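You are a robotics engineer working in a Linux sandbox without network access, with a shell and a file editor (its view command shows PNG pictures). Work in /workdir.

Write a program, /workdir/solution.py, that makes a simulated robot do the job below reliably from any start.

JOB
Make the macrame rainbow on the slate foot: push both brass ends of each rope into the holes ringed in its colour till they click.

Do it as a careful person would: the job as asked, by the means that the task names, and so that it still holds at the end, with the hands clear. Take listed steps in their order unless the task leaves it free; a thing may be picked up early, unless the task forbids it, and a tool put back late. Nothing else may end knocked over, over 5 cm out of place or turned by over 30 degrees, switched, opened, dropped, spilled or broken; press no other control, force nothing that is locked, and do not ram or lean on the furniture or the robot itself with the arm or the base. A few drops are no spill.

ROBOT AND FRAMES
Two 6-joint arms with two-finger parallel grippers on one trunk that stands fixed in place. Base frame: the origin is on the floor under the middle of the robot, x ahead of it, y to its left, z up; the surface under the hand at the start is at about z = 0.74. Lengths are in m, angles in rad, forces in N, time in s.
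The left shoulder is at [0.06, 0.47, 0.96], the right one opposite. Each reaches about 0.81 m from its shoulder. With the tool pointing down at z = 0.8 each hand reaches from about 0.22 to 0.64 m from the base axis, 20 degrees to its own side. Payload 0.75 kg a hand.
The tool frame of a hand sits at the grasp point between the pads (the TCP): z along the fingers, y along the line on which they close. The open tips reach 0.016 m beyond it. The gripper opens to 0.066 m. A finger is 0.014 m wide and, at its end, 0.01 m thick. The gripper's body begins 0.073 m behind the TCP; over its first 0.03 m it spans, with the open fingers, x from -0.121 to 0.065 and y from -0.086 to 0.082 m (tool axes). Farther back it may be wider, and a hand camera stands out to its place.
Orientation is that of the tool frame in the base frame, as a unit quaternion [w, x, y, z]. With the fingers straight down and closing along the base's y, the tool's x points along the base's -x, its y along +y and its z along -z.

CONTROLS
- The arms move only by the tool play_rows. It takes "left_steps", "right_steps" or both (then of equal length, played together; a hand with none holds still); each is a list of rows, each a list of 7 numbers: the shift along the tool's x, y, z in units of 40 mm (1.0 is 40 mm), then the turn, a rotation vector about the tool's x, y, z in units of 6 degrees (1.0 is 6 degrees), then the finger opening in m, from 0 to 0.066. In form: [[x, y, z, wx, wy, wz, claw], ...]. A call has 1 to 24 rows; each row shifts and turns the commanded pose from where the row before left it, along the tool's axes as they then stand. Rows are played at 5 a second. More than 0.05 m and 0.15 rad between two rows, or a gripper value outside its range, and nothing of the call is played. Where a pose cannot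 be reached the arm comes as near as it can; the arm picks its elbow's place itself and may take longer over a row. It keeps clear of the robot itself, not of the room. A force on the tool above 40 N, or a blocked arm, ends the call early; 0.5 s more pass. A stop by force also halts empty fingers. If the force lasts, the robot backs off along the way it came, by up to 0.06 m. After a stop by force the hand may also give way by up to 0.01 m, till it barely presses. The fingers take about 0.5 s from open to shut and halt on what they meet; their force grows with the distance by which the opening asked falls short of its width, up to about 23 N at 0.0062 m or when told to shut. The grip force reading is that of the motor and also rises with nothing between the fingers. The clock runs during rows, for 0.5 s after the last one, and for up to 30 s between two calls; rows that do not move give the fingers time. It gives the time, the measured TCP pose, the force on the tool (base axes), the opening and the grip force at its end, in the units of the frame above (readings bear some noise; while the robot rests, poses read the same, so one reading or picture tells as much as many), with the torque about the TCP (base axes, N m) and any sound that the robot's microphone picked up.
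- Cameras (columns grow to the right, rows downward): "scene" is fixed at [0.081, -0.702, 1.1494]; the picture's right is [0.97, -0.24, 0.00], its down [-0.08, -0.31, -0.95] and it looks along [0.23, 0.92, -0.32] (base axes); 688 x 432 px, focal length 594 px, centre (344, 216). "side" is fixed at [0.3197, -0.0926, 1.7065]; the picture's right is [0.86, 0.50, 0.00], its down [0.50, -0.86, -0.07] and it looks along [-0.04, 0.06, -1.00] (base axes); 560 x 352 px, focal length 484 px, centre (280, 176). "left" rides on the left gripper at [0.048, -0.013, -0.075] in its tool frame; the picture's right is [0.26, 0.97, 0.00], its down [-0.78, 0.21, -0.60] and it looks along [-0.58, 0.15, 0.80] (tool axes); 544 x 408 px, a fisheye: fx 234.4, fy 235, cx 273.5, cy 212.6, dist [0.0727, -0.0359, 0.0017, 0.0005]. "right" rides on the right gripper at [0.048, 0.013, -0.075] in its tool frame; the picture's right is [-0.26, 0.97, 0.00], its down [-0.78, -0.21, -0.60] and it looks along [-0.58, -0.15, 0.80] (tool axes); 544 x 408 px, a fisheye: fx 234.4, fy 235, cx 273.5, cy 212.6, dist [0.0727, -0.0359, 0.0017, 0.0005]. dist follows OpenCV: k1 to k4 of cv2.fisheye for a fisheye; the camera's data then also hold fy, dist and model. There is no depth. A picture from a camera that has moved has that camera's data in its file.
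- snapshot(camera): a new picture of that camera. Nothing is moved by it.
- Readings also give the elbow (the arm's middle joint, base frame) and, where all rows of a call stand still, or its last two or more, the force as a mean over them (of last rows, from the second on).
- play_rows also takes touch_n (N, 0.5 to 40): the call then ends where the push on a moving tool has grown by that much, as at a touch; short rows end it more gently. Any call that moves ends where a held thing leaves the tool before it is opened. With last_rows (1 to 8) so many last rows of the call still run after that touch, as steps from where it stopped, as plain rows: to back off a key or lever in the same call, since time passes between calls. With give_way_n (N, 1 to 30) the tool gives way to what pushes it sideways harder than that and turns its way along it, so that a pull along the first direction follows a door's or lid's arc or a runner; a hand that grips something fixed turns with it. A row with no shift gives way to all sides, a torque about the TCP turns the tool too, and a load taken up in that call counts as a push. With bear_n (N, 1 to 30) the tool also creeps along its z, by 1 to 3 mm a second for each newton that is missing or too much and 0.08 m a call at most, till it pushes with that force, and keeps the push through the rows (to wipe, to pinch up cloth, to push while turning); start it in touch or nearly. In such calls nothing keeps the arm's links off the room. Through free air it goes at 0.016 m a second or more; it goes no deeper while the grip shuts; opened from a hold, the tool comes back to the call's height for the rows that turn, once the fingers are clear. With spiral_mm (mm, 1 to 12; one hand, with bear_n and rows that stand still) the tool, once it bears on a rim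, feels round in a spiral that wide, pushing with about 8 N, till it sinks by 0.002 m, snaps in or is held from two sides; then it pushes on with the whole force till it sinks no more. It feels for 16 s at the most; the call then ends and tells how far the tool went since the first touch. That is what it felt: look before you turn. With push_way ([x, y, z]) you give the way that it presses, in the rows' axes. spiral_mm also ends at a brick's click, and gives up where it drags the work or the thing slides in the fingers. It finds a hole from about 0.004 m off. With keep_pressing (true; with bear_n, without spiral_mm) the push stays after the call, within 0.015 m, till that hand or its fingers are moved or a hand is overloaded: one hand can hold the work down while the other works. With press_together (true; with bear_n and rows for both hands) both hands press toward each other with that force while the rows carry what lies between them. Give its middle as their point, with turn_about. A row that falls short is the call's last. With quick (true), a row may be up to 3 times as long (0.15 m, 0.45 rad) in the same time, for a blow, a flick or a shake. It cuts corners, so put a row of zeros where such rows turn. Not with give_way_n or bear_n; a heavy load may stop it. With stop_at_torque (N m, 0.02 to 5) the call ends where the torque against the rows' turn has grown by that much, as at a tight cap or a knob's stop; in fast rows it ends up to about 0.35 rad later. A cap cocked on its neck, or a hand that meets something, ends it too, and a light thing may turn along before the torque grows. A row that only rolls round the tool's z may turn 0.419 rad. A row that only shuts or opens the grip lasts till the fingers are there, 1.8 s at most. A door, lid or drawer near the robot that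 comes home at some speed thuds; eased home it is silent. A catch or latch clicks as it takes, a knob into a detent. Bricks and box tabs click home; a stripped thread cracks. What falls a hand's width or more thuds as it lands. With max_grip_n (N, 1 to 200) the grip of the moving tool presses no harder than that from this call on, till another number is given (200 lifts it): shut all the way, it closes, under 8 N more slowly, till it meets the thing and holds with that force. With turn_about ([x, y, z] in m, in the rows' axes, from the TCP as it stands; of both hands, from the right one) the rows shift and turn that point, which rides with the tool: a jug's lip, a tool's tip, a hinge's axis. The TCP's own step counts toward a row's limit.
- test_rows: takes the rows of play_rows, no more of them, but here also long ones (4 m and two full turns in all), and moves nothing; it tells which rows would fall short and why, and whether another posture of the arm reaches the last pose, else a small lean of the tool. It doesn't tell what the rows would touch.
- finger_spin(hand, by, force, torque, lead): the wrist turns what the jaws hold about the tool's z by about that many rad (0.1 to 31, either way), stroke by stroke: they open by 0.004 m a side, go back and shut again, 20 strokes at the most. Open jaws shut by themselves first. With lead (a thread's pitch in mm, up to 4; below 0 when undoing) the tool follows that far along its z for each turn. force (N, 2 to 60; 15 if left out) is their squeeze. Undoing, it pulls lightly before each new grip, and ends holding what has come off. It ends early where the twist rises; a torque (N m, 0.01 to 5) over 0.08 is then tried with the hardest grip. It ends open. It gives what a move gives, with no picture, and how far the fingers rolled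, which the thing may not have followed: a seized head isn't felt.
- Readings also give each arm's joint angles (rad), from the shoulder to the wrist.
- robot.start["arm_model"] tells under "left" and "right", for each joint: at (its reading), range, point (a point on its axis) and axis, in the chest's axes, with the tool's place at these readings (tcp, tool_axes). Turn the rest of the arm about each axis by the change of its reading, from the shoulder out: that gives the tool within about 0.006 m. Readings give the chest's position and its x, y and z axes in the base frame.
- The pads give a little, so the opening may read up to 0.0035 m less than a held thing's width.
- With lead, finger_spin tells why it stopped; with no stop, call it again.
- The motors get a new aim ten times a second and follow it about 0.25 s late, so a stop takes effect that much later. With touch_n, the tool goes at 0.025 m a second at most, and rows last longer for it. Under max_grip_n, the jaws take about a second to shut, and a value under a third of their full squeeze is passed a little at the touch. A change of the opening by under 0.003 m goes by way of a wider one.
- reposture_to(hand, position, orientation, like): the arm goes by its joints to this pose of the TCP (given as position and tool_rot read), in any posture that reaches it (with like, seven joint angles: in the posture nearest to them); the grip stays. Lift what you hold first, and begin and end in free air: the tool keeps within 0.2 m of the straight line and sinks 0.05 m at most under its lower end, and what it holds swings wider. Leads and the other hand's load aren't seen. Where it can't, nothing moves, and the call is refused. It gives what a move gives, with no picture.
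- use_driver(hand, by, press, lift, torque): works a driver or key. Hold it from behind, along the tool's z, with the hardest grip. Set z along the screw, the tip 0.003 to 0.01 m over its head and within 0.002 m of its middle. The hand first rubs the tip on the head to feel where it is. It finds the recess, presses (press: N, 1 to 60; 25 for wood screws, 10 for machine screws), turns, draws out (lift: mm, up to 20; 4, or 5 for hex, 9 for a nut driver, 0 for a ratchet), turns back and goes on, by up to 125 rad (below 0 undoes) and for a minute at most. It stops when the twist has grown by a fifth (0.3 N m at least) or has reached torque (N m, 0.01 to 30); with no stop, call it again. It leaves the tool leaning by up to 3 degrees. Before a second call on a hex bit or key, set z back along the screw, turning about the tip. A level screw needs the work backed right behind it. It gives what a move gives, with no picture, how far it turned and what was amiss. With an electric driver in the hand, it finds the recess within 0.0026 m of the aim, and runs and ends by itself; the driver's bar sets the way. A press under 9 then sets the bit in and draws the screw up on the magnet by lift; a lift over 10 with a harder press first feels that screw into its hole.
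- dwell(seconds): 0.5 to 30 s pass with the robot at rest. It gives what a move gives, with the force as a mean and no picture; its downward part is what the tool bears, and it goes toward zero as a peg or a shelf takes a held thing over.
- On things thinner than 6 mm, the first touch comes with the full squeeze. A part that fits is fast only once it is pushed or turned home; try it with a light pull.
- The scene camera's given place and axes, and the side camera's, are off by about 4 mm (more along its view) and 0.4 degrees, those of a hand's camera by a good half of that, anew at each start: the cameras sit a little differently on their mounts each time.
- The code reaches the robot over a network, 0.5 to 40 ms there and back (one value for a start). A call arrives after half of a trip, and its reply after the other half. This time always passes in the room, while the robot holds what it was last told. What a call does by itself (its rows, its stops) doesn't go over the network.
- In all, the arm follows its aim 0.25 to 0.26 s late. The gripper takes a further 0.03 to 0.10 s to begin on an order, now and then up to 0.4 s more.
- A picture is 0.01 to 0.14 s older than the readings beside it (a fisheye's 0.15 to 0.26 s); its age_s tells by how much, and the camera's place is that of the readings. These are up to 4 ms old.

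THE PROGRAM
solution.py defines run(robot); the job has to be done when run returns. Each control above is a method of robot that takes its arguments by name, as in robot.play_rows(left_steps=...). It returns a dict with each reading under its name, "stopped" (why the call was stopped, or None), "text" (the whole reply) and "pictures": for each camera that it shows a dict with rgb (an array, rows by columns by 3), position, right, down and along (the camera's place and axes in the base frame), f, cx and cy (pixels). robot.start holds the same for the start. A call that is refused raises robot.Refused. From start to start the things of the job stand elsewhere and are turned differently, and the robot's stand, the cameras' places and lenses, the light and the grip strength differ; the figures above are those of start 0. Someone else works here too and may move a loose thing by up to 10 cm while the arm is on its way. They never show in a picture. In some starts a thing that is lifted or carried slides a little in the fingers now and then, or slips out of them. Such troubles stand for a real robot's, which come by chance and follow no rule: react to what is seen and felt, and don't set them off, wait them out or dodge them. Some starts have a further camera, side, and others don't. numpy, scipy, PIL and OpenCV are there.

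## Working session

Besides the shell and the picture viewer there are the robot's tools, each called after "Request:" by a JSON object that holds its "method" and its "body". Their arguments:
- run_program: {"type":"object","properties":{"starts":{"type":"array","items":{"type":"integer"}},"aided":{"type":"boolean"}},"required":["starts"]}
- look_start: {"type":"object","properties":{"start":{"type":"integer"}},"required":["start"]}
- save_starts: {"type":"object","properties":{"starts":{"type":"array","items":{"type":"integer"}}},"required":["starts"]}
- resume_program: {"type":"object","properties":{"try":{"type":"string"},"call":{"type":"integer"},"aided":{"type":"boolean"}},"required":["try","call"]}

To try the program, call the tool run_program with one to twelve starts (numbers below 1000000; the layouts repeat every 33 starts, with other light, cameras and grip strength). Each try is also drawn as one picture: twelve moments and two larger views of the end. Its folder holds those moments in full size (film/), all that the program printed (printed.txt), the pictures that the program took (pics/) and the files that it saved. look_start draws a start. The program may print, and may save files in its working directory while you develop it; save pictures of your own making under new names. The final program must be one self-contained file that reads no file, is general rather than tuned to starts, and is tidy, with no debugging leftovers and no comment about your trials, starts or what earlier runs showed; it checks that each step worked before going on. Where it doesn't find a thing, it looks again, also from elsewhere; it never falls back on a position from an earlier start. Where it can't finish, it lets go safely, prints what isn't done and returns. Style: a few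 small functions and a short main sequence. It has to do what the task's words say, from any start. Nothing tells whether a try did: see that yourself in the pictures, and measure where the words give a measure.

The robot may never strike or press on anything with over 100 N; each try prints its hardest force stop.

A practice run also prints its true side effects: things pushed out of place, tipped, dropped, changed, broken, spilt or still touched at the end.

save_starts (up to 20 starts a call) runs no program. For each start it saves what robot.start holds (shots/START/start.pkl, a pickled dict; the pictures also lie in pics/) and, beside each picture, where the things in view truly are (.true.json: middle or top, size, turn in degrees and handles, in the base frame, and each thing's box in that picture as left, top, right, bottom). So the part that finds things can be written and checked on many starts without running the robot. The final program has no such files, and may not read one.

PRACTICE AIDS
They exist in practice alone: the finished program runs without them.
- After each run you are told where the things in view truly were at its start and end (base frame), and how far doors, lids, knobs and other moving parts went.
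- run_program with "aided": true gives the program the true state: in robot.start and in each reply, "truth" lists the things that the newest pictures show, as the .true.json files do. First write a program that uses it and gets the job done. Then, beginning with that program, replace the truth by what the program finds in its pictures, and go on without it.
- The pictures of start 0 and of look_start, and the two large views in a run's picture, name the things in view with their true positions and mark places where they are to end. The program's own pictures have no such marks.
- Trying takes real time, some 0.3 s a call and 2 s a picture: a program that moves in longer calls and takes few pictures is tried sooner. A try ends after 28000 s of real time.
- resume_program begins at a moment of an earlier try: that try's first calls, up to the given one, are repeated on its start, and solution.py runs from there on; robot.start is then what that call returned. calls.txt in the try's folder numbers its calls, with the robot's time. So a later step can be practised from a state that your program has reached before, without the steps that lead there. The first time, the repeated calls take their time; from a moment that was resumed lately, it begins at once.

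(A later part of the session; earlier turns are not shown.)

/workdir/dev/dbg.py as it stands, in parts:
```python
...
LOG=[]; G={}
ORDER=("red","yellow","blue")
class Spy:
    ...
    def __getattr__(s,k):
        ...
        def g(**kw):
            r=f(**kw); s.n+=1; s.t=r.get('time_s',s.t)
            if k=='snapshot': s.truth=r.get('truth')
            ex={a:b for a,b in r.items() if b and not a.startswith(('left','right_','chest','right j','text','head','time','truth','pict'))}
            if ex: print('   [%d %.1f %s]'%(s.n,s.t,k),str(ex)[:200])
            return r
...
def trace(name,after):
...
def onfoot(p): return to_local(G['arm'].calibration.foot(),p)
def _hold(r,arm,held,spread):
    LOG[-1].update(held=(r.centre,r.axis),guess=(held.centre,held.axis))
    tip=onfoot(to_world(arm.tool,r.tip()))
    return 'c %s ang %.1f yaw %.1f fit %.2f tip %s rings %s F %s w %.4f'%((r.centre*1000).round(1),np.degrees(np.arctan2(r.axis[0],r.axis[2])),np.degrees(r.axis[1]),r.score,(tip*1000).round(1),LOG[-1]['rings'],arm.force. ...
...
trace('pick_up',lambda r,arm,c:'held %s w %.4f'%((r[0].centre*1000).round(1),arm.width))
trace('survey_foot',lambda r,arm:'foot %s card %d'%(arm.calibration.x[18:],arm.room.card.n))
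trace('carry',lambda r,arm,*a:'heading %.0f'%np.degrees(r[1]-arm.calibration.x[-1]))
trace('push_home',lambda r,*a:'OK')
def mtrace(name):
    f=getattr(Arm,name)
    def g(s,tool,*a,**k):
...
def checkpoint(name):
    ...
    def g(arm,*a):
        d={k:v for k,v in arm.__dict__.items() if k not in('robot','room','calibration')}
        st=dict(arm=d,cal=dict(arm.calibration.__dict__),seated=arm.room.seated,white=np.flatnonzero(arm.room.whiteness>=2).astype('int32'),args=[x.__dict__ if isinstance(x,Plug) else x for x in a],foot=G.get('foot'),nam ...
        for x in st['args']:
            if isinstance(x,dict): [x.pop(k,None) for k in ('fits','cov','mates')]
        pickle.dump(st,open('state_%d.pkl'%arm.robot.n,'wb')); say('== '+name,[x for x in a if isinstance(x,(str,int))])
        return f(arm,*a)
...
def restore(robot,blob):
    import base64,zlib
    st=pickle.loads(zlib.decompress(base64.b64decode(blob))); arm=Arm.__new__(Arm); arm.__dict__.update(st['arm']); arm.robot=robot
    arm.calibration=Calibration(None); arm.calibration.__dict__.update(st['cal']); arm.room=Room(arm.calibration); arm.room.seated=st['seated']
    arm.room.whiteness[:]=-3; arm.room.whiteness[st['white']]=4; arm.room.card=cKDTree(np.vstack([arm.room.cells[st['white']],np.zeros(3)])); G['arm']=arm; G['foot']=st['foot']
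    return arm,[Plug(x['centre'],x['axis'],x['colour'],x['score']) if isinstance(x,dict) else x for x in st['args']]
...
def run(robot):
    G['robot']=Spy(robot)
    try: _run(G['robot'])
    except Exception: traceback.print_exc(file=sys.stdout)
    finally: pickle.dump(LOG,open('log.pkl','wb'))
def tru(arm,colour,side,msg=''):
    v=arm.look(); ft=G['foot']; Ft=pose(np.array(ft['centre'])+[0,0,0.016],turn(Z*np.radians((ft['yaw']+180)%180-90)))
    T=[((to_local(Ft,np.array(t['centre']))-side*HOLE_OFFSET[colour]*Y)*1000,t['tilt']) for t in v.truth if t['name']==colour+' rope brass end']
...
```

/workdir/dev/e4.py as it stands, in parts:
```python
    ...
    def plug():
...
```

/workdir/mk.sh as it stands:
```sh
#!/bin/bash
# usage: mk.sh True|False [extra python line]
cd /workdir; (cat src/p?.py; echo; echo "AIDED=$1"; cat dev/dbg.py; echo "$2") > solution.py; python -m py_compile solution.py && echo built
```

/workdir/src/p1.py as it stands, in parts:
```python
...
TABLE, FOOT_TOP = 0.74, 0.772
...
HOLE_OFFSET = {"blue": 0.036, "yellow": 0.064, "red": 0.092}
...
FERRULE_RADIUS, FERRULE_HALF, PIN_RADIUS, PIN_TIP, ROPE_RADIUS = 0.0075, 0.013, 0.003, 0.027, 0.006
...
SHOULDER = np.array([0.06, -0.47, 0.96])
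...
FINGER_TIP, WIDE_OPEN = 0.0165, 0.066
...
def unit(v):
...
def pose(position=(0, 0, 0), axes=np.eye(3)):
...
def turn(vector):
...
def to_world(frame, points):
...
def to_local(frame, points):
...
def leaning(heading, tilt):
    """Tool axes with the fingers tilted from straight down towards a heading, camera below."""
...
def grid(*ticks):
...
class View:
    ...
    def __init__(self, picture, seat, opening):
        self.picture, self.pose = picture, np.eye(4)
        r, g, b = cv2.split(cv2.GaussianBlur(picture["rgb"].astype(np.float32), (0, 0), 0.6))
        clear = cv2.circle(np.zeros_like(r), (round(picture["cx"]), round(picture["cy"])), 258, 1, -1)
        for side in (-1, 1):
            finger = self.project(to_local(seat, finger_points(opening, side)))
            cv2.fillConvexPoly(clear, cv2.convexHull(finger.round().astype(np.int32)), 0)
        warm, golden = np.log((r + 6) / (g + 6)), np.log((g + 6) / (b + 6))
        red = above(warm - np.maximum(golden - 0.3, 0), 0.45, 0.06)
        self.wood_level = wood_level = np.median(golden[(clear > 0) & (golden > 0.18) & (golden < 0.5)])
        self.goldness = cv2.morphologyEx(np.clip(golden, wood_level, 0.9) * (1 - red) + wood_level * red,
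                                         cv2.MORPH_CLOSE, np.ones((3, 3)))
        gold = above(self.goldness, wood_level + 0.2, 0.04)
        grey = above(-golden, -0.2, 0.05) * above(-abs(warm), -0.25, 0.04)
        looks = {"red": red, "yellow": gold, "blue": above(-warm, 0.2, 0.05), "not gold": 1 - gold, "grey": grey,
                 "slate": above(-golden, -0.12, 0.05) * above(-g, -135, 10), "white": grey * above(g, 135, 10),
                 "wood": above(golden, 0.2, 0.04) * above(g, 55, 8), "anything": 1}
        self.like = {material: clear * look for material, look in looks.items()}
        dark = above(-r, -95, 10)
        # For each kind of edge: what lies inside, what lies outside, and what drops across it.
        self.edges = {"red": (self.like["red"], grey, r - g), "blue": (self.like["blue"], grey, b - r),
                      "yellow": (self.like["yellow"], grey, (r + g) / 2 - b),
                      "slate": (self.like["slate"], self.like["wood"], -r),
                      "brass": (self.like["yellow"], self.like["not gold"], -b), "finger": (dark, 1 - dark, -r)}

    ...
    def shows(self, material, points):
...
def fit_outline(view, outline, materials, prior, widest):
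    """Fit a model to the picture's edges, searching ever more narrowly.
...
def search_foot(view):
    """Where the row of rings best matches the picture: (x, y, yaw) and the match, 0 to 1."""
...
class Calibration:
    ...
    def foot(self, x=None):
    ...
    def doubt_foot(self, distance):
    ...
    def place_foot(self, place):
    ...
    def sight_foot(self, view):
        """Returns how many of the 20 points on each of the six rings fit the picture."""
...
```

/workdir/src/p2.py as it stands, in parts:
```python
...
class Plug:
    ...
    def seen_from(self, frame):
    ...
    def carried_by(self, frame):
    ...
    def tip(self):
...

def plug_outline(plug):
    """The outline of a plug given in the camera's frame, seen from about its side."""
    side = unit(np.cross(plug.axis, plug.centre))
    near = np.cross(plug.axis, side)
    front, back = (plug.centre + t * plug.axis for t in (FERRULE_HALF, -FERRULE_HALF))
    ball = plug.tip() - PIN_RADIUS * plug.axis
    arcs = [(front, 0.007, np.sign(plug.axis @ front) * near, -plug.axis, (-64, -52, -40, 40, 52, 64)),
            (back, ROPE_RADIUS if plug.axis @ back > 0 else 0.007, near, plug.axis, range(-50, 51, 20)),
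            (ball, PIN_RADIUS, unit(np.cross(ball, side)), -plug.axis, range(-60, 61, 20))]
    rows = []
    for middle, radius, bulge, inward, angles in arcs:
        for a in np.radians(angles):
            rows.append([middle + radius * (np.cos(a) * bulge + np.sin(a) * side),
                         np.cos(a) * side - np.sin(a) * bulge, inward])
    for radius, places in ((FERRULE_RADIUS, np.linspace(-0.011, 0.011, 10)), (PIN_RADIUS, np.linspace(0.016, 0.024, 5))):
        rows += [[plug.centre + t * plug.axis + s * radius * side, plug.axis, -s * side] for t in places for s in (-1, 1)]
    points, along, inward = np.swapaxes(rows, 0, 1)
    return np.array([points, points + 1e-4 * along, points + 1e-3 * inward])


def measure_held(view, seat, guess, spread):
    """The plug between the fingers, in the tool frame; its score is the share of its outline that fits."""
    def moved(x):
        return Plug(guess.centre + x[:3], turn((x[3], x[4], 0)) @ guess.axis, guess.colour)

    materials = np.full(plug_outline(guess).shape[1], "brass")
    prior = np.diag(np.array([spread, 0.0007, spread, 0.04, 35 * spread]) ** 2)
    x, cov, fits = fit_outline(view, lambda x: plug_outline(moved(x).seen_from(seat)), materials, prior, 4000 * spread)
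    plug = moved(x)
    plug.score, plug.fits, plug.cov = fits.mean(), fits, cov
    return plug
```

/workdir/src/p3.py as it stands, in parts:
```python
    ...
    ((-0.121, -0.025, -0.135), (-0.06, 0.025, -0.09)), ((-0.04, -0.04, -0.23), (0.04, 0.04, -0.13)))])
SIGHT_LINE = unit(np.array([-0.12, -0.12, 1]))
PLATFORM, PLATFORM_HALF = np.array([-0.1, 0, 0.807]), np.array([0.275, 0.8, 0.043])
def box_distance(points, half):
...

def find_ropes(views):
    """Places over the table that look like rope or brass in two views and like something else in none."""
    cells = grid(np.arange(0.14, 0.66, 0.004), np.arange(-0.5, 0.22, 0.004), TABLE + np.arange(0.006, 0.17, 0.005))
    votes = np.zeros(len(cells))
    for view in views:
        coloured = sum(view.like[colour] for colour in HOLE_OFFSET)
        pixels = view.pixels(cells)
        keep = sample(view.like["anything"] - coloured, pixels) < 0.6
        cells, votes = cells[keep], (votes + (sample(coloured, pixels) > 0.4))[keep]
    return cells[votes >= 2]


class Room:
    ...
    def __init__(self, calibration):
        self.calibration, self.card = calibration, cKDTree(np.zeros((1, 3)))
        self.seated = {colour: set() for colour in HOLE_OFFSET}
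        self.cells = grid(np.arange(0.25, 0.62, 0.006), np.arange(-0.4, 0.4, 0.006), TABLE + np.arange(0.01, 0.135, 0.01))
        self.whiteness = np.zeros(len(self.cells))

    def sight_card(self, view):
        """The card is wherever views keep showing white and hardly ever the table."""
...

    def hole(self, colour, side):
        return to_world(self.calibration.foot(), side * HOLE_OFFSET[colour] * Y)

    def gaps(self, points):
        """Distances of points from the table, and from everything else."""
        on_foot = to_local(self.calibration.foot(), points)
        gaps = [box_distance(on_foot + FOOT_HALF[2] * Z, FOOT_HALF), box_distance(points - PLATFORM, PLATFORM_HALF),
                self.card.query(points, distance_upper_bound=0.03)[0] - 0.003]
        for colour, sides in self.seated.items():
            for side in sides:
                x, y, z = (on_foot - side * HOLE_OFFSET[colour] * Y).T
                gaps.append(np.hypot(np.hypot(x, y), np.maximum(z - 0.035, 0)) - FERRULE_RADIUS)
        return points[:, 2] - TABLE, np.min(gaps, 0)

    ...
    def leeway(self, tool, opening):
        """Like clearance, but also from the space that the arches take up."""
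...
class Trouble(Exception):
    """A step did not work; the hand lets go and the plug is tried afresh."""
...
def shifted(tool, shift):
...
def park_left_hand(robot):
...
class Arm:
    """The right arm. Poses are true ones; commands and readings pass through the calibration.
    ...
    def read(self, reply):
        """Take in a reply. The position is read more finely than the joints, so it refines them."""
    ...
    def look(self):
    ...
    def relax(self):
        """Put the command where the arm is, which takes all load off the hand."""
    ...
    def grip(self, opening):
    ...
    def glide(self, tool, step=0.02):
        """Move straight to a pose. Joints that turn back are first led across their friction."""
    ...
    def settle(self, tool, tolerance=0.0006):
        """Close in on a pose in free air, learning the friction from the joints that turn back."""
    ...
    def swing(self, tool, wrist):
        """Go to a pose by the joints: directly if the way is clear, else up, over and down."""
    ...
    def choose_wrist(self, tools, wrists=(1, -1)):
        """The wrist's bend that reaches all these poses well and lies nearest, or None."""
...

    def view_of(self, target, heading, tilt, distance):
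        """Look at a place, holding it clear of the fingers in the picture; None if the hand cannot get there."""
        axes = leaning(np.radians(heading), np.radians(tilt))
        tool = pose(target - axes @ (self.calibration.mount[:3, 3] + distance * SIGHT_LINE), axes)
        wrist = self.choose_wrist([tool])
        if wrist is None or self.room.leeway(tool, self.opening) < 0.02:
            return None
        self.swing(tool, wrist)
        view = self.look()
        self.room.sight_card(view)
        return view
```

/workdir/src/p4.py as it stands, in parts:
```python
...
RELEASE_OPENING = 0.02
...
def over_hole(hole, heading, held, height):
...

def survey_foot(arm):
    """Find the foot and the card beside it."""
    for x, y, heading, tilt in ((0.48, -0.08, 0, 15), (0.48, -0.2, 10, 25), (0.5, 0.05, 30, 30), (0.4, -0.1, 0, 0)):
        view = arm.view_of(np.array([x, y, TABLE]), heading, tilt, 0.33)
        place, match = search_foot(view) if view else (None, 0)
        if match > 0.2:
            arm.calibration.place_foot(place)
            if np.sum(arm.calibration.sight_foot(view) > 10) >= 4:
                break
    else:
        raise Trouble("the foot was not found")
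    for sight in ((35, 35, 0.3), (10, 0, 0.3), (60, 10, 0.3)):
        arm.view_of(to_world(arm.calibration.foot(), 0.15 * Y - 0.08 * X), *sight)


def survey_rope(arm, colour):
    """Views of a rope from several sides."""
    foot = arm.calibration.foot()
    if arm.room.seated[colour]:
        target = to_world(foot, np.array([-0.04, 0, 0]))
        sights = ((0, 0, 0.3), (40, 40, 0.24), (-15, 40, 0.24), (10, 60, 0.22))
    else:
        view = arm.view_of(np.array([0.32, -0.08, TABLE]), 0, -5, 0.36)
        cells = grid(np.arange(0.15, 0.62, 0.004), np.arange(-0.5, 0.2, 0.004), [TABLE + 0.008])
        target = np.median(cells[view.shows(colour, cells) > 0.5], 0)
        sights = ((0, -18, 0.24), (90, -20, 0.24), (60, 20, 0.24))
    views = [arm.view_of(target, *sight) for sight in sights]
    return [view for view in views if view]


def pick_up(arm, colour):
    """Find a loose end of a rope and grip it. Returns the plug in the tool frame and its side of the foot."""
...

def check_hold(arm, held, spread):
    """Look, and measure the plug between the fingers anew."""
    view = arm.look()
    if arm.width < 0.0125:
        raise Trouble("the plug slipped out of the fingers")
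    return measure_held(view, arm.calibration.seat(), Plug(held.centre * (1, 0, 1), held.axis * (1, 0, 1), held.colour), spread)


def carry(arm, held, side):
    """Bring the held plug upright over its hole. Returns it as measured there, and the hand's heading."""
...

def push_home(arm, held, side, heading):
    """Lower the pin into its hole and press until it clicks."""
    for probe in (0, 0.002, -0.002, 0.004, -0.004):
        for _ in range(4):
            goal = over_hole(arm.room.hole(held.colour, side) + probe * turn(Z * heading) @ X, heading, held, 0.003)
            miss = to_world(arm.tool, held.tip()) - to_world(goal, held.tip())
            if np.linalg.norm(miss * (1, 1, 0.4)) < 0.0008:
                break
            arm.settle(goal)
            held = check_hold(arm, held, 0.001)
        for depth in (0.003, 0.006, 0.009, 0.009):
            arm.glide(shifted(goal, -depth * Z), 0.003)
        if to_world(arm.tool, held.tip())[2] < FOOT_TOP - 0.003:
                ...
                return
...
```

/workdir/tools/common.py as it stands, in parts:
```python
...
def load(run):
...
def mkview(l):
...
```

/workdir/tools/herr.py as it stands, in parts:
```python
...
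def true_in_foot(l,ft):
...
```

View /workdir/view/a.png

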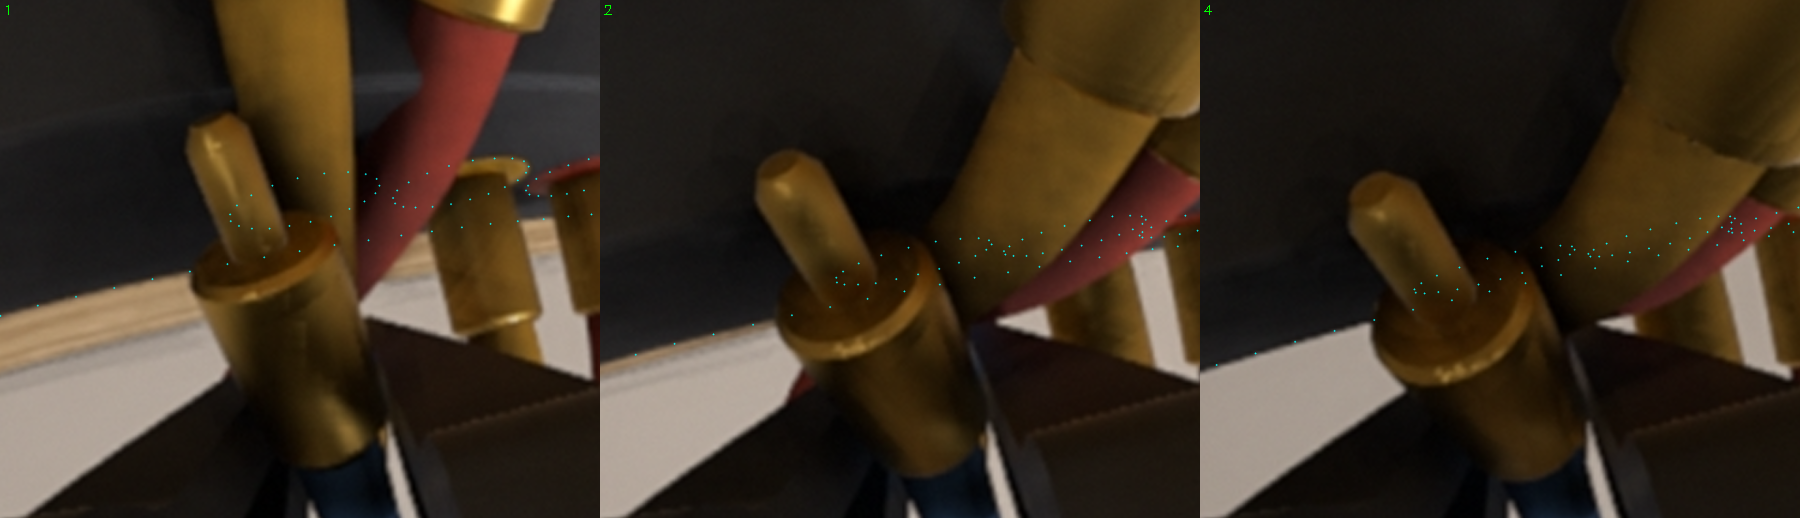

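```bash
cd /workdir; python - <<'E'
s=open('/workdir/src/p3.py').read()
i=s.index('def find_ropes(')
s=s[:i]+'''def find_card(views):
    """The pose of the folded card: its roof looks white, and the table shows all round it."""
    up, along, side = grid([0.06, 0.3, 0.55, 0.8], np.linspace(-0.094, 0.094, 5), [-1, 1]).T
    roof = np.c_[side * (1 - up) * (CARD_SIZE[0] - 0.003), along, up * CARD_SIZE[2]]
    skirt = np.vstack([grid([-0.06, 0.06], [-0.09, -0.03, 0.03, 0.09], [0]), grid([-0.04, 0.04], [-0.11, 0.11], [0])])
    places = grid(np.arange(0.25, 0.68, 0.006), np.arange(-0.45, 0.45, 0.006), [TABLE])
    places = places[sum(view.shows("white", places + 0.02 * Z) - view.shows("wood", places + 0.02 * Z)
                        for view in views) > 0.5]
    best = (0.6, None)
    for yaw in np.radians(np.arange(-45, 46, 5)) if len(places) else ():
        axes = turn(Z * yaw)
        white, seen = (sum(view.shows(material, places[:, None] + roof @ axes.T) for view in views).sum(1)
                       for material in ("white", "anything"))
        table = np.max([view.shows("wood", places[:, None] + skirt @ axes.T) for view in views], 0).mean(1)
        match = white / (seen + 10) + 0.5 * table
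        if match.max() > best[0]:
            best = (match.max(), pose(places[match.argmax()], axes))
    return best[1]


'''+s[i:]
i=s.index('        self.calibration, self.card = calibration'); j=s.index('    def hole(')
s=s[:i]+'''        self.calibration, self.card = calibration, None
        self.seated = {colour: set() for colour in HOLE_OFFSET}

'''+s[j:]
s=s.replace('''box_distance(points - PLATFORM, PLATFORM_HALF),
                self.card.query(points, distance_upper_bound=0.03)[0] - 0.003]
''','''box_distance(points - PLATFORM, PLATFORM_HALF)]
        if self.card is not None:
            x, y, z = abs(to_local(self.card, points)).T
            roof = (x * CARD_SIZE[2] + (z - CARD_SIZE[2]) * CARD_SIZE[0]) / np.hypot(CARD_SIZE[0], CARD_SIZE[2])
            gaps.append(np.max([roof, y - CARD_SIZE[1], z - CARD_SIZE[2]], 0) - 0.008)
''')
s=s.replace('''SIGHT_LINE =''','''CARD_SIZE = (0.049, 0.1, 0.126)  # half width, half length, height
SIGHT_LINE =''')
s=s.replace('''        view = self.look()
        self.room.sight_card(view)
        return view
''','''        return self.look()
''')
open('/workdir/src/p3.py','w').write(s)
E
cat > tools/t10.py <<'E'
exec(open('/workdir/tools/common.py').read())
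for run in sys.argv[1:]:
    L=load(run); n=[i for i,l in enumerate(L) if l['op']>0.06 and i>0][:int(os.environ.get('N',2))]; V=[mkview(L[i]) for i in n]
    t0=time.time(); c=find_card(V); dt=time.time()-t0
    ft=[t for l in L[:6] for t in l['truth'] or [] if 'slate' in t['name']][0]; ct=[t for l in L[:6] for t in l['truth'] or [] if 'card' in t['name']][0]
    M=L[n[-1]]['foot']@np.linalg.inv(pose(np.array(ft['centre'])+[0,0,0.016],turn(Z*np.radians((ft['yaw']+180)%180-90))))
    T=pose(to_world(M,np.array(ct['centre'])),turn(Z*np.radians((ct['yaw']+180)%180-90)))
    print(run,'%.1fs'%dt,'true',T[:2,3],(ct['yaw']+180)%180-90,'none' if c is None else ((to_local(T,c[:3,3])[:2]*1000).round(),np.degrees(np.arctan2(c[1,0],c[0,0])).round(),'near end',(to_local(T,to_world(c,-0.1*Y))[:2]*1000+[0,100]).round()))
E
R="022_start2 016_start0 017_start1 017_start3 017_start4 017_start8 017_start9 017_start10 017_start15 017_start20"; python tools/t10.py $R; N=4 python tools/t10.py $R
```

```text
022_start2 0.8s true [0.42  0.191] -5.0 (array([17., -4.]), np.float64(-35.0), 'near end', array([-33.,  10.]))
016_start0 0.6s true [0.488 0.187] 11.0 (array([-3.,  5.]), np.float64(10.0), 'near end', array([-5.,  5.]))
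017_start1 0.9s true [0.473 0.11 ] -20.0 (array([ 8., -6.]), np.float64(-30.0), 'near end', array([-10.,  -4.]))
017_start3 0.4s true [0.431 0.198] -14.0 (array([  2., -12.]), np.float64(-20.0), 'near end', array([ -8., -12.]))
017_start4 0.7s true [0.519 0.187] 9.0 (array([-5., -0.]), np.float64(10.0), 'near end', array([-4., -0.]))
017_start8 0.6s true [0.492 0.179] -17.0 (array([ 5., -3.]), np.float64(-20.0), 'near end', array([ 0., -3.]))
017_start9 0.9s true [0.529 0.143] 5.0 (array([-3., -5.]), np.float64(5.0), 'near end', array([-3., -5.]))
017_start10 0.6s true [0.518 0.199] 4.0 (array([-3.,  5.]), np.float64(0.0), 'near end', array([-10.,   6.]))
017_start15 1.0s true [0.507 0.147] 3.0 (array([-5., -3.]), np.float64(5.0), 'near end', array([-1., -3.]))
017_start20 1.1s true [0.48  0.109] 18.0 (array([-2., -0.]), np.float64(10.0), 'near end', array([-16.,   1.]))
022_start2 1.3s true [0.419 0.191] -5.0 (array([18., -4.]), np.float64(-35.0), 'near end', array([-32.,  10.]))
016_start0 1.3s true [0.489 0.184] 11.0 (array([-3.,  8.]), np.float64(10.0), 'near end', array([-5.,  8.]))
017_start1 2.2s true [0.477 0.108] -20.0 (array([-10.,  -4.]), np.float64(-20.0), 'near end', array([-10.,  -4.]))
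017_start3 0.8s true [0.431 0.199] -14.0 (array([  3., -13.]), np.float64(-20.0), 'near end', array([ -8., -12.]))
017_start4 1.6s true [0.519 0.189] 9.0 (array([-5., -2.]), np.float64(10.0), 'near end', array([-3., -2.]))
017_start8 1.2s true [0.492 0.177] -17.0 (array([ 5., -2.]), np.float64(-20.0), 'near end', array([-0., -1.]))
017_start9 1.5s true [0.526 0.142] 5.0 (array([-0., -4.]), np.float64(5.0), 'near end', array([-0., -4.]))
017_start10 1.0s true [0.517 0.199] 4.0 (array([-2.,  5.]), np.float64(5.0), 'near end', array([-1.,  5.]))
017_start15 1.8s true [0.505 0.15 ] 3.0 (array([-3., -6.]), np.float64(5.0), 'near end', array([ 0., -6.]))
017_start20 2.3s true [0.48  0.107] 18.0 (array([-2.,  2.]), np.float64(10.0), 'near end', array([-16.,   3.]))
```

```bash
cd /workdir; python - <<'E'
s=open('/workdir/src/p3.py').read()
i=s.index('    def view_of(')
s=s[:i]+'''    def view_of(self, target, heading, tilt, distance):
        """Look at a place, leaning towards the shoulder as far as reach needs; None if the hand cannot get there."""
        for lean in np.arange(0, 0.8, 0.1):
            axes = turn(lean * unit(np.cross(target - SHOULDER, Z))) @ leaning(np.radians(heading), np.radians(tilt))
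            tool = pose(target - axes @ (self.calibration.mount[:3, 3] + distance * SIGHT_LINE), axes)
            wrist = self.choose_wrist([tool])
            if wrist and self.room.leeway(tool, self.opening) > 0.03:
                self.swing(tool, wrist)
                return self.look()
        return None
'''
open('/workdir/src/p3.py','w').write(s)

s=open('/workdir/src/p2.py').read()
i=s.index('def plug_outline(')
s=s[:i]+'''def plug_outline(plug):
    """The outline of a plug given in the camera's frame, seen from about its side."""
    side = unit(np.cross(plug.axis, plug.centre))
    near = np.cross(plug.axis, side)
    rows = []
    # Rims: place along the axis, radius, the end they face, and the angles at which they show.
    for t, radius, end, angles in ((PIN_TIP, 0.0018, 1, (-40, -15, 15, 40)),
                                   (FERRULE_HALF, 0.0068, 1, (-66, -56, -46, -38, 38, 46, 56, 66)),
                                   (-FERRULE_HALF, 0.0068, -1, (-75, -66, 66, 75))):
        middle = plug.centre + t * plug.axis
        bulge = end * np.sign(plug.axis @ middle) * near
        rows += [[middle + radius * (np.cos(a) * bulge + np.sin(a) * side), np.cos(a) * side - np.sin(a) * bulge,
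                  -end * plug.axis] for a in np.radians(angles)]
    for radius, places in ((FERRULE_RADIUS, np.linspace(-0.0115, 0.0115, 20)), (PIN_RADIUS, np.linspace(0.016, 0.024, 5))):
        rows += [[plug.centre + t * plug.axis + s * radius * side, plug.axis, -s * side] for t in places for s in (-1, 1)]
    points, along, inward = np.swapaxes(rows, 0, 1)
    return np.array([points, points + 1e-4 * along, points + 1e-3 * inward])


'''+s[s.index('def measure_held'):]
s=s.replace("35 * spread]","0.03 + 50 * spread]")
open('/workdir/src/p2.py','w').write(s)
E
sed -i 's/\[8,9,13,24,38,39,43,54\]//' tools/t9.py; python tools/t9.py
```

```text
8 [ 0.9 -0.2 13.9] ang 64.8 sd [0.3 0.2 0.7 1.2 2.1] est tilt 90.8 true 89
9 [ 1.1 -0.1 13.5] ang 63.8 sd [0.3 0.2 0.8 1.3 2.1] est tilt 3.8 true 3
13 [ 0.9 -0.2 14.2] ang 63.5 sd [0.3 0.2 0.8 1.2 2.1] est tilt 3.2 true 4
24 [ 1.4 -0.2 13.8] ang 63.3 sd [0.3 0.2 0.8 1.3 2. ] est tilt 2.2 true 1
38 [ 2.9 -0.1 14.1] ang 70.9 sd [0.4 0.2 0.8 1.8 3.8] est tilt 88.6 true 91
39 [ 2.8 -0.1 14.6] ang 72.9 sd [0.3 0.2 0.8 1.5 2. ] est tilt 11.8 true 12
43 [ 2.7 -0.1 14.8] ang 71.5 sd [0.4 0.2 0.8 1.7 3.8] est tilt 5.7 true 7
54 [7.6 0.7 8.3] ang 63.8 sd [0.4 0.2 1.4 1.5 2.3] est tilt 2.5 true 9
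```

View /workdir/view/a.png

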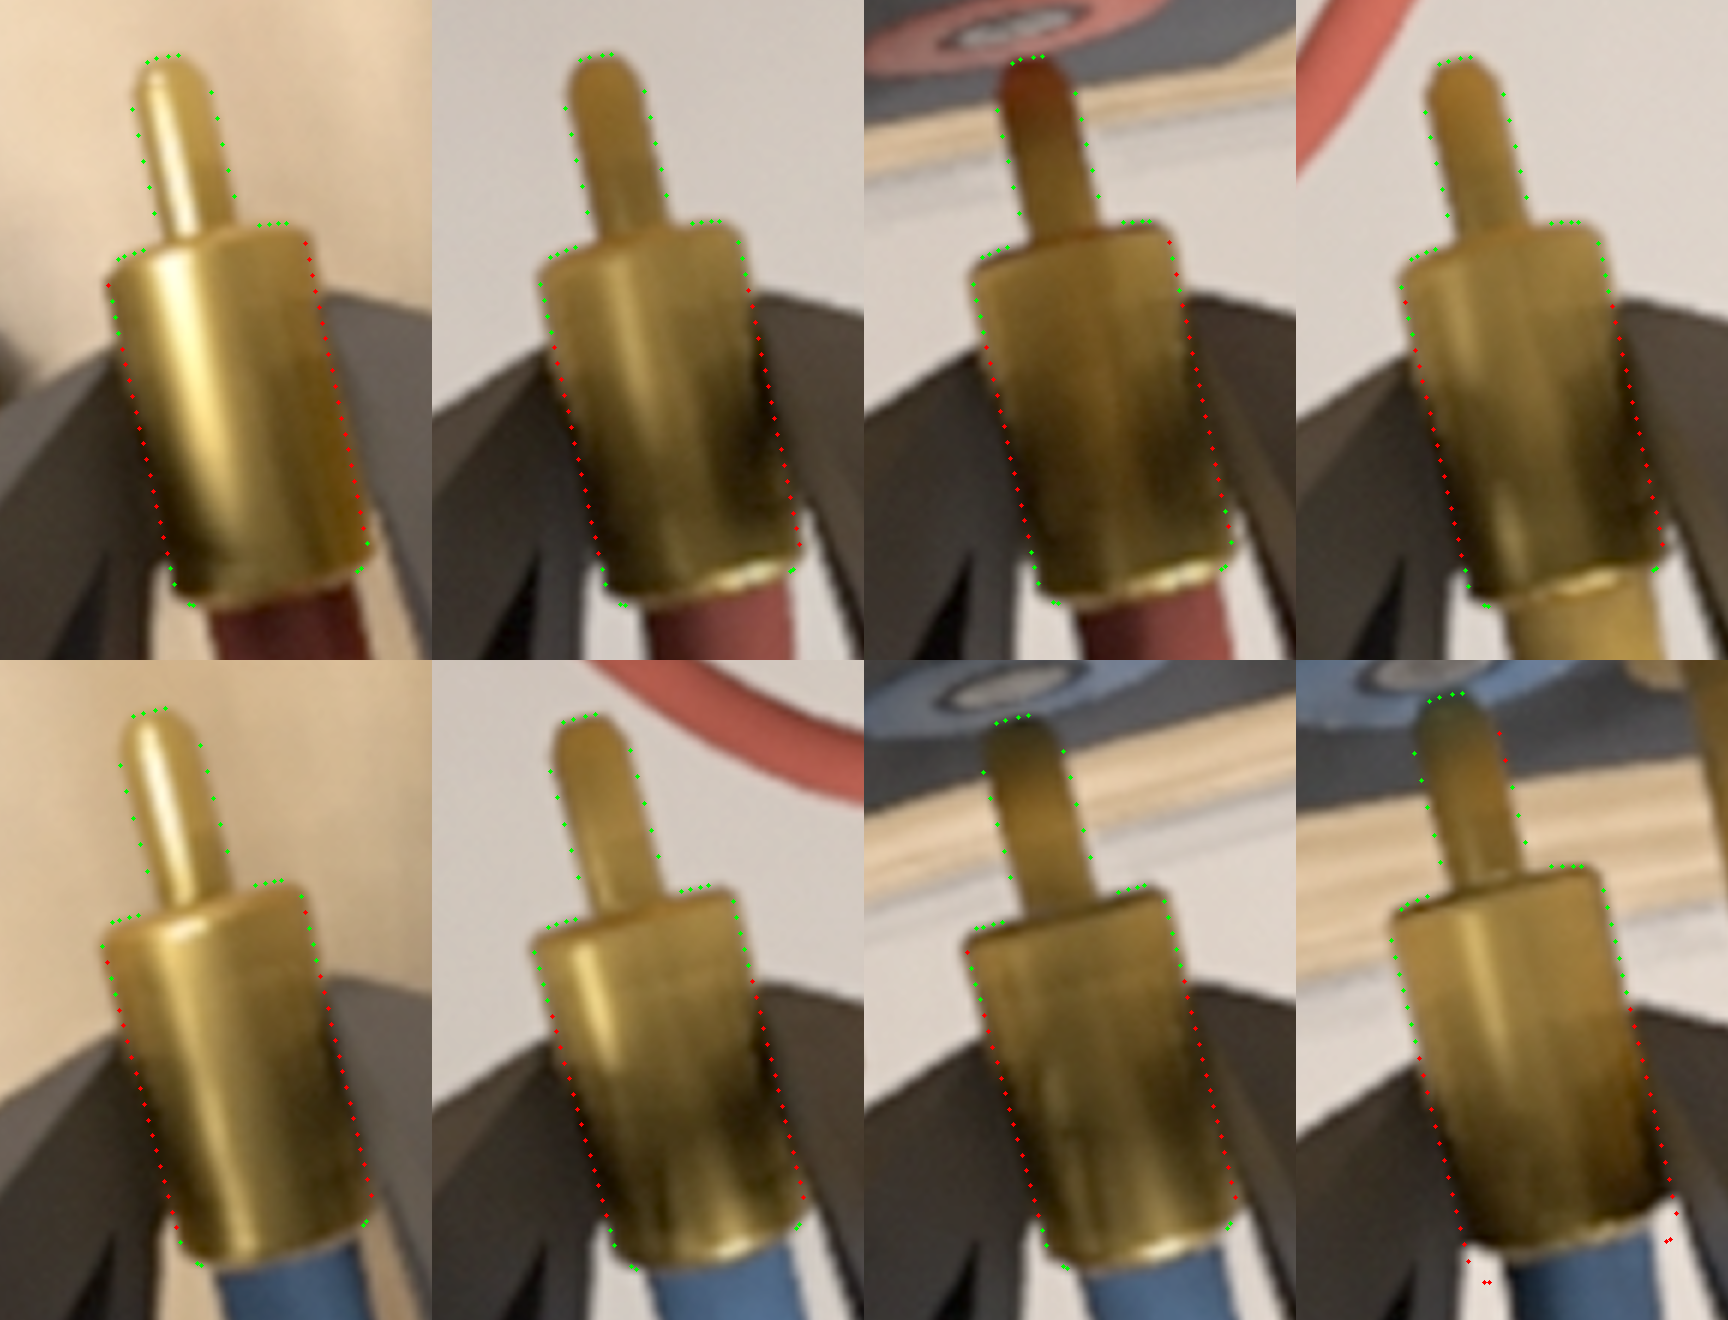

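```bash
cd /workdir; python - <<'E'
s=open('/workdir/src/p1.py').read()
s=s.replace('''"brass": (self.like["yellow"], self.like["not gold"], -b)''','''"brass": (gold, 1 - gold, -b)''').replace(''' "not gold": 1 - gold,''','')
open('/workdir/src/p1.py','w').write(s)
s=open('/workdir/src/p2.py').read()
s=s[:s.index('def measure_held')]+'''def measure_held(view, seat, guess):
    """The plug between the fingers, in the tool frame; its score is the share of its outline that fits."""
    def moved(x):
        return Plug(guess.centre * (1, 0, 1) + x[:3], turn((x[3], x[4], 0)) @ (guess.axis * (1, 0, 1)), guess.colour)

    materials = np.full(plug_outline(guess).shape[1], "brass")
    prior = np.diag(np.array([0.002, 0.0005, 0.002, 0.03, 0.12]) ** 2)
    options = []
    for slide, pitch in grid([0, -0.004, 0.004], [0, -0.14, 0.14]):
        start = np.r_[slide * guess.axis, 0, pitch]
        x, _, fits = fit_outline(view, lambda x: plug_outline(moved(start + x).seen_from(seat)), materials, prior, 8)
        options.append((fits.mean(), start + x))
    best = max(share for share, _ in options)
    plug = moved(np.median([x for share, x in options if share > best - 0.03], 0))
    plug.score = best
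    return plug
'''
open('/workdir/src/p2.py','w').write(s)
E
cat > tools/t9.py <<'E'
exec(open('/workdir/tools/common.py').read())
exec(open('/workdir/tools/herr.py').read().split("if __name__")[0])
for run in sys.argv[1:]:
  L=load(run); ft=None
  for i,l in enumerate(L):
    for t in l['truth'] or []:
        if 'slate' in t['name']: ft=t
    if 'held' not in l or (i>55 and i%3): continue
    v=mkview(l); t0=time.time(); q=measure_held(v,l['seat'],Plug(*l['guess'])); dt=time.time()-t0
    p=q.carried_by(l['tool']).seen_from(l['foot']); c=p.centre+0.007*p.axis
    T=min(true_in_foot(l,ft),key=lambda t:np.linalg.norm(t[1]-c))
    print(i,(q.centre*1000).round(1),'ang %.1f'%np.degrees(np.arctan2(q.axis[0],q.axis[2])),'fit %.2f'%q.score,'tilt %.1f'%np.degrees(np.arccos(-p.axis[2])),T[2],'err',((c-T[1])*1000).round(1))
print(dt)
E
python tools/t9.py 022_start2
```

```text
8 [ 1.1 -0.  13.5] ang 63.4 fit 0.77 tilt 89.4 89 err [ 0.4 -0.4  1.3]
9 [ 1.3  0.1 13.2] ang 61.7 fit 0.80 tilt 1.6 3 err [ 0.2 -0.8  1.5]
11 [ 0.9 -0.1 14. ] ang 61.2 fit 0.71 tilt 5.2 4 err [2.1 0.1 0.4]
12 [ 0.8 -0.2 14.3] ang 61.0 fit 0.70 tilt 5.5 4 err [ 2.4  0.5 -0.2]
13 [ 0.8 -0.1 14.3] ang 62.7 fit 0.70 tilt 3.9 4 err [1.4 0.2 0.4]
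18 [ 5.8  0.3 12.6] ang 63.3 fit 0.76 tilt 1.4 4 err [-1.6  0.1  0.9]
19 [ 5.9  0.4 12.4] ang 63.2 fit 0.70 tilt 2.6 5 err [-1.7  0.4  1.1]
23 [ 1.5 -0.2 13.2] ang 62.3 fit 0.67 tilt 90.3 89 err [-0.9 -0.3 -0. ]
24 [ 2.1  0.  11.6] ang 60.2 fit 0.71 tilt 1.1 1 err [-0.1 -0.7  2. ]
26 [ 1.8 -0.1 12.5] ang 59.9 fit 0.68 tilt 4.3 3 err [ 1.2 -1.   0. ]
27 [ 1.6 -0.2 13.2] ang 61.9 fit 0.61 tilt 2.3 3 err [ 1.7 -0.3  0.5]
32 [ 3.9  0.4 11. ] ang 58.6 fit 0.70 tilt 3.2 2 err [-0.7  0.6  0.6]
33 [ 3.4 -0.  13.3] ang 62.0 fit 0.59 tilt 0.1 3 err [ 1.1 -0.7 -0.7]
38 [ 3.   0.1 13.4] ang 71.9 fit 0.82 tilt 89.5 91 err [-0.  -0.4  1.7]
39 [ 3.2  0.2 12.7] ang 72.6 fit 0.71 tilt 11.5 12 err [-1.1  0.4  1.4]
41 [ 3.3  0.2 12.2] ang 70.3 fit 0.71 tilt 3.1 6 err [-1.7  0.2  1.1]
42 [ 2.9 -0.1 13.9] ang 71.6 fit 0.73 tilt 6.6 8 err [0.1 0.2 0.1]
43 [ 3.1  0.1 12.8] ang 69.1 fit 0.67 tilt 3.3 7 err [-0.9  0.3  0.8]
44 [ 2.6 -0.  13.5] ang 69.4 fit 0.71 tilt 3.8 6 err [-0.1 -0.4 -0.1]
45 [ 2.7 -0.  13.4] ang 70.9 fit 0.71 tilt 2.8 4 err [ 0.2 -0.2  0.3]
46 [ 2.5 -0.1 13.6] ang 70.9 fit 0.73 tilt 3.3 4 err [ 0.1  0.5 -0.2]
47 [ 2.5 -0.1 13.7] ang 70.9 fit 0.68 tilt 2.9 4 err [0.1 0.2 0.8]
48 [ 2.3 -0.1 14. ] ang 70.5 fit 0.65 tilt 1.9 4 err [ 0.8 -0.4  0.1]
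53 [7.4 0.6 9.8] ang 65.6 fit 0.76 tilt 3.8 9 err [-2.3 -0.2  1. ]
54 [7.3 0.5 9.6] ang 64.9 fit 0.74 tilt 3.7 9 err [-2.4 -0.4  1.5]
55 [7.2 0.5 9.5] ang 62.7 fit 0.80 tilt 1.4 4 err [-2.5 -0.9  1.5]
57 [ 7.1  0.4 10.1] ang 62.4 fit 0.64 tilt 2.9 7 err [-1.9 -0.1  0.8]
60 [6.7 0.4 9.3] ang 64.5 fit 0.67 tilt 3.6 7 err [-2.1 -0.1  1.4]
63 [6.7 0.4 9.2] ang 65.3 fit 0.73 tilt 2.2 5 err [-3.  -0.6  1.5]
66 [6.5 0.3 9.6] ang 64.1 fit 0.71 tilt 1.4 5 err [-1.6 -0.6  1. ]
69 [6.7 0.4 9.2] ang 65.3 fit 0.79 tilt 1.2 4 err [-2.7 -1.   1.1]
0.28694772720336914
```

```bash
cd /workdir; python - <<'E'
s=open('/workdir/src/p4.py').read()
i=s.index('def survey_foot'); j=s.index('def survey_rope')
s=s[:i]+'''def survey_foot(arm):
    """Find the foot and the card beside it."""
    for x, y, heading, tilt in ((0.48, -0.08, 0, 12), (0.48, -0.2, 10, 25), (0.5, 0.05, 30, 30), (0.4, -0.1, 0, 0)):
        view = arm.view_of(np.array([x, y, TABLE]), heading, tilt, 0.33)
        place, match = search_foot(view) if view else (None, 0)
        if match > 0.2:
            arm.calibration.place_foot(place)
            if np.sum(arm.calibration.sight_foot(view) > 10) >= 4:
                break
    else:
        raise Trouble("the foot was not found")
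    beside = to_world(arm.calibration.foot(), 0.16 * Y - 0.03 * X)
    views = [view] + [arm.view_of(beside, *sight) for sight in ((20, 20, 0.3), (90, 20, 0.3))]
    arm.room.card = find_card([view for view in views if view])


'''+s[j:]
s=s.replace("def check_hold(arm, held, spread):","def check_hold(arm, held):")
s=s.replace("Plug(held.centre * (1, 0, 1), held.axis * (1, 0, 1), held.colour), spread)","held)")
import re
s=re.sub(r"check_hold\(arm, held, 0\.\d+\)","check_hold(arm, held)",s)
i=s.index('def push_home'); 
s=s[:i]+'''def pin_depth(arm, held):
    return FOOT_TOP - to_world(arm.tool, held.tip())[2]


def enter_hole(arm, held, side, heading, probe):
    """Hover over the hole, a little beyond or short of it by `probe`, and lower the pin gently."""
    for _ in range(3):
        goal = over_hole(arm.room.hole(held.colour, side) + probe * turn(Z * heading) @ X, heading, held, 0.003)
        miss = to_world(arm.tool, held.tip()) - to_world(goal, held.tip())
        if np.linalg.norm(miss * (1, 1, 0.4)) < 0.0012:
            break
        arm.settle(goal)
        held = check_hold(arm, held)
    for depth in (0.003, 0.006, 0.009, 0.009):
        arm.glide(shifted(goal, -depth * Z), 0.003)
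    return held


def press(arm, held):
    """Press the pin down, rocking it if it sticks, then pull lightly. True if it clicked and holds."""
    arm.heard = ""
    for rock in (0, 5, -10, 10, -5):
        rows = [[0, 0, 0, 0, rock / 6 / 8 * (k < 8), 0, 0] for k in range(24)]
        arm.read(arm.robot.play_rows(right_steps=rows, bear_n=20, give_way_n=1, push_way=(-arm.tool[2, :3]).tolist(),
                                     turn_about=held.tip().tolist()))
        if "snap" in arm.heard:
            break
    arm.relax()
    arm.calibration.doubt_foot(0.002)
    pulled = shifted(arm.tool, 0.007 * Z)
    for _ in range(2):
        arm.glide(pulled, 0.004)
    arm.relax()
    return "snap" in arm.heard and pin_depth(arm, held) > 0.01


def push_home(arm, held, side, heading):
    for probe in (0, 0.0025, -0.0025, 0, 0.005, -0.005):
        held = enter_hole(arm, held, side, heading, probe)
        if pin_depth(arm, held) > 0.003 and press(arm, held):
            return
        arm.relax()
        for _ in range(2):
            arm.glide(shifted(arm.tool, (pin_depth(arm, held) + 0.007) * Z), 0.004)
        held = check_hold(arm, held)
    raise Trouble("the pin did not go home")


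def let_go(arm):
    """Open a little, back away from the plug, and open wide."""
    arm.grip(min(max(RELEASE_OPENING, arm.width + 0.004), WIDE_OPEN))
    arm.glide(arm.tool @ pose(-0.035 * Z), 0.008)
    arm.glide(shifted(arm.tool @ pose(-0.04 * Z), 0.02 * Z))
    arm.grip(WIDE_OPEN)


def run(robot):
    park_left_hand(robot)
    arm = Arm(robot)
    arm.look()
    survey_foot(arm)
    troubles = 0
    for colour in ORDER:
        while len(arm.room.seated[colour]) < 2 and troubles < 3:
            try:
                held, side = pick_up(arm, colour)
                held, heading = carry(arm, held, side)
                push_home(arm, held, side, heading)
                arm.room.seated[colour].add(side)
            except (Trouble, robot.Refused) as trouble:
                print(f"{colour} rope: {trouble}")
                troubles += 1
            if arm.opening < WIDE_OPEN:
                let_go(arm)
'''
open('/workdir/src/p4.py','w').write(s)
s=open('/workdir/dev/dbg.py').read()
s=s.replace("def _hold(r,arm,held,spread):","def _hold(r,arm,held):").replace("card %d'%(arm.calibration.x[18:],arm.room.card.n)","card %s'%(arm.calibration.x[18:],None if arm.room.card is None else arm.room.card[:2,[3,0]].T.round(2).tolist())")
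s=s.replace("white=np.flatnonzero(arm.room.whiteness>=2).astype('int32'),","card=arm.room.card,").replace("arm.room.whiteness[:]=-3; arm.room.whiteness[st['white']]=4; arm.room.card=cKDTree(np.vstack([arm.room.cells[st['white']],np.zeros(3)]))","arm.room.card=st['card']")
s=s.replace("trace('push_home',lambda r,*a:'OK')","trace('push_home',lambda r,*a:'OK')\ntrace('press',lambda r,arm,held:'%s depth %.1f'%(r,1000*pin_depth(arm,held)))\ntrace('enter_hole',lambda r,arm,h,s,hd,p:'probe %.1f depth %.1f tip %s'%(p*1000,1000*pin_depth(arm,r),(onfoot(to_world(arm.tool,r.tip()))*1000).round(1)))")
s=s.replace("            if ex: print(","            if 'bear_n' in kw: print('   [%d] bear F %s z %.4f'%(s.n,r['right_ft_force'],r['right_position'][2]))\n            if ex: print(")
s=s.replace("    finally: pickle.dump(LOG,open('log.pkl','wb'))","    finally:\n        pickle.dump(LOG,open('log.pkl','wb')); print('\\n'*3000+'SEATED',G['arm'].room.seated)")
open('/workdir/dev/dbg.py','w').write(s)
E
cat > tools/brief.sh <<'E'
#!/bin/bash
# key events of runs
for r in "$@"; do echo "#### $r"; grep -v "^$\|true \|glide\|settle\|refine_plug\|check_hold\|== \|push_home OK\|survey_foot\|heard" /workdir/runs/$r/printed.txt | sed -e 's/ ([0-9.]*s)$//; s/ held \[.*\]$//; s/at \[[^]]*\] //; s/ op 0/ /' | tr -s ' ' | cut -c1-150; done
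E
chmod +x tools/brief.sh; ./mk.sh True
```

```text
built
```

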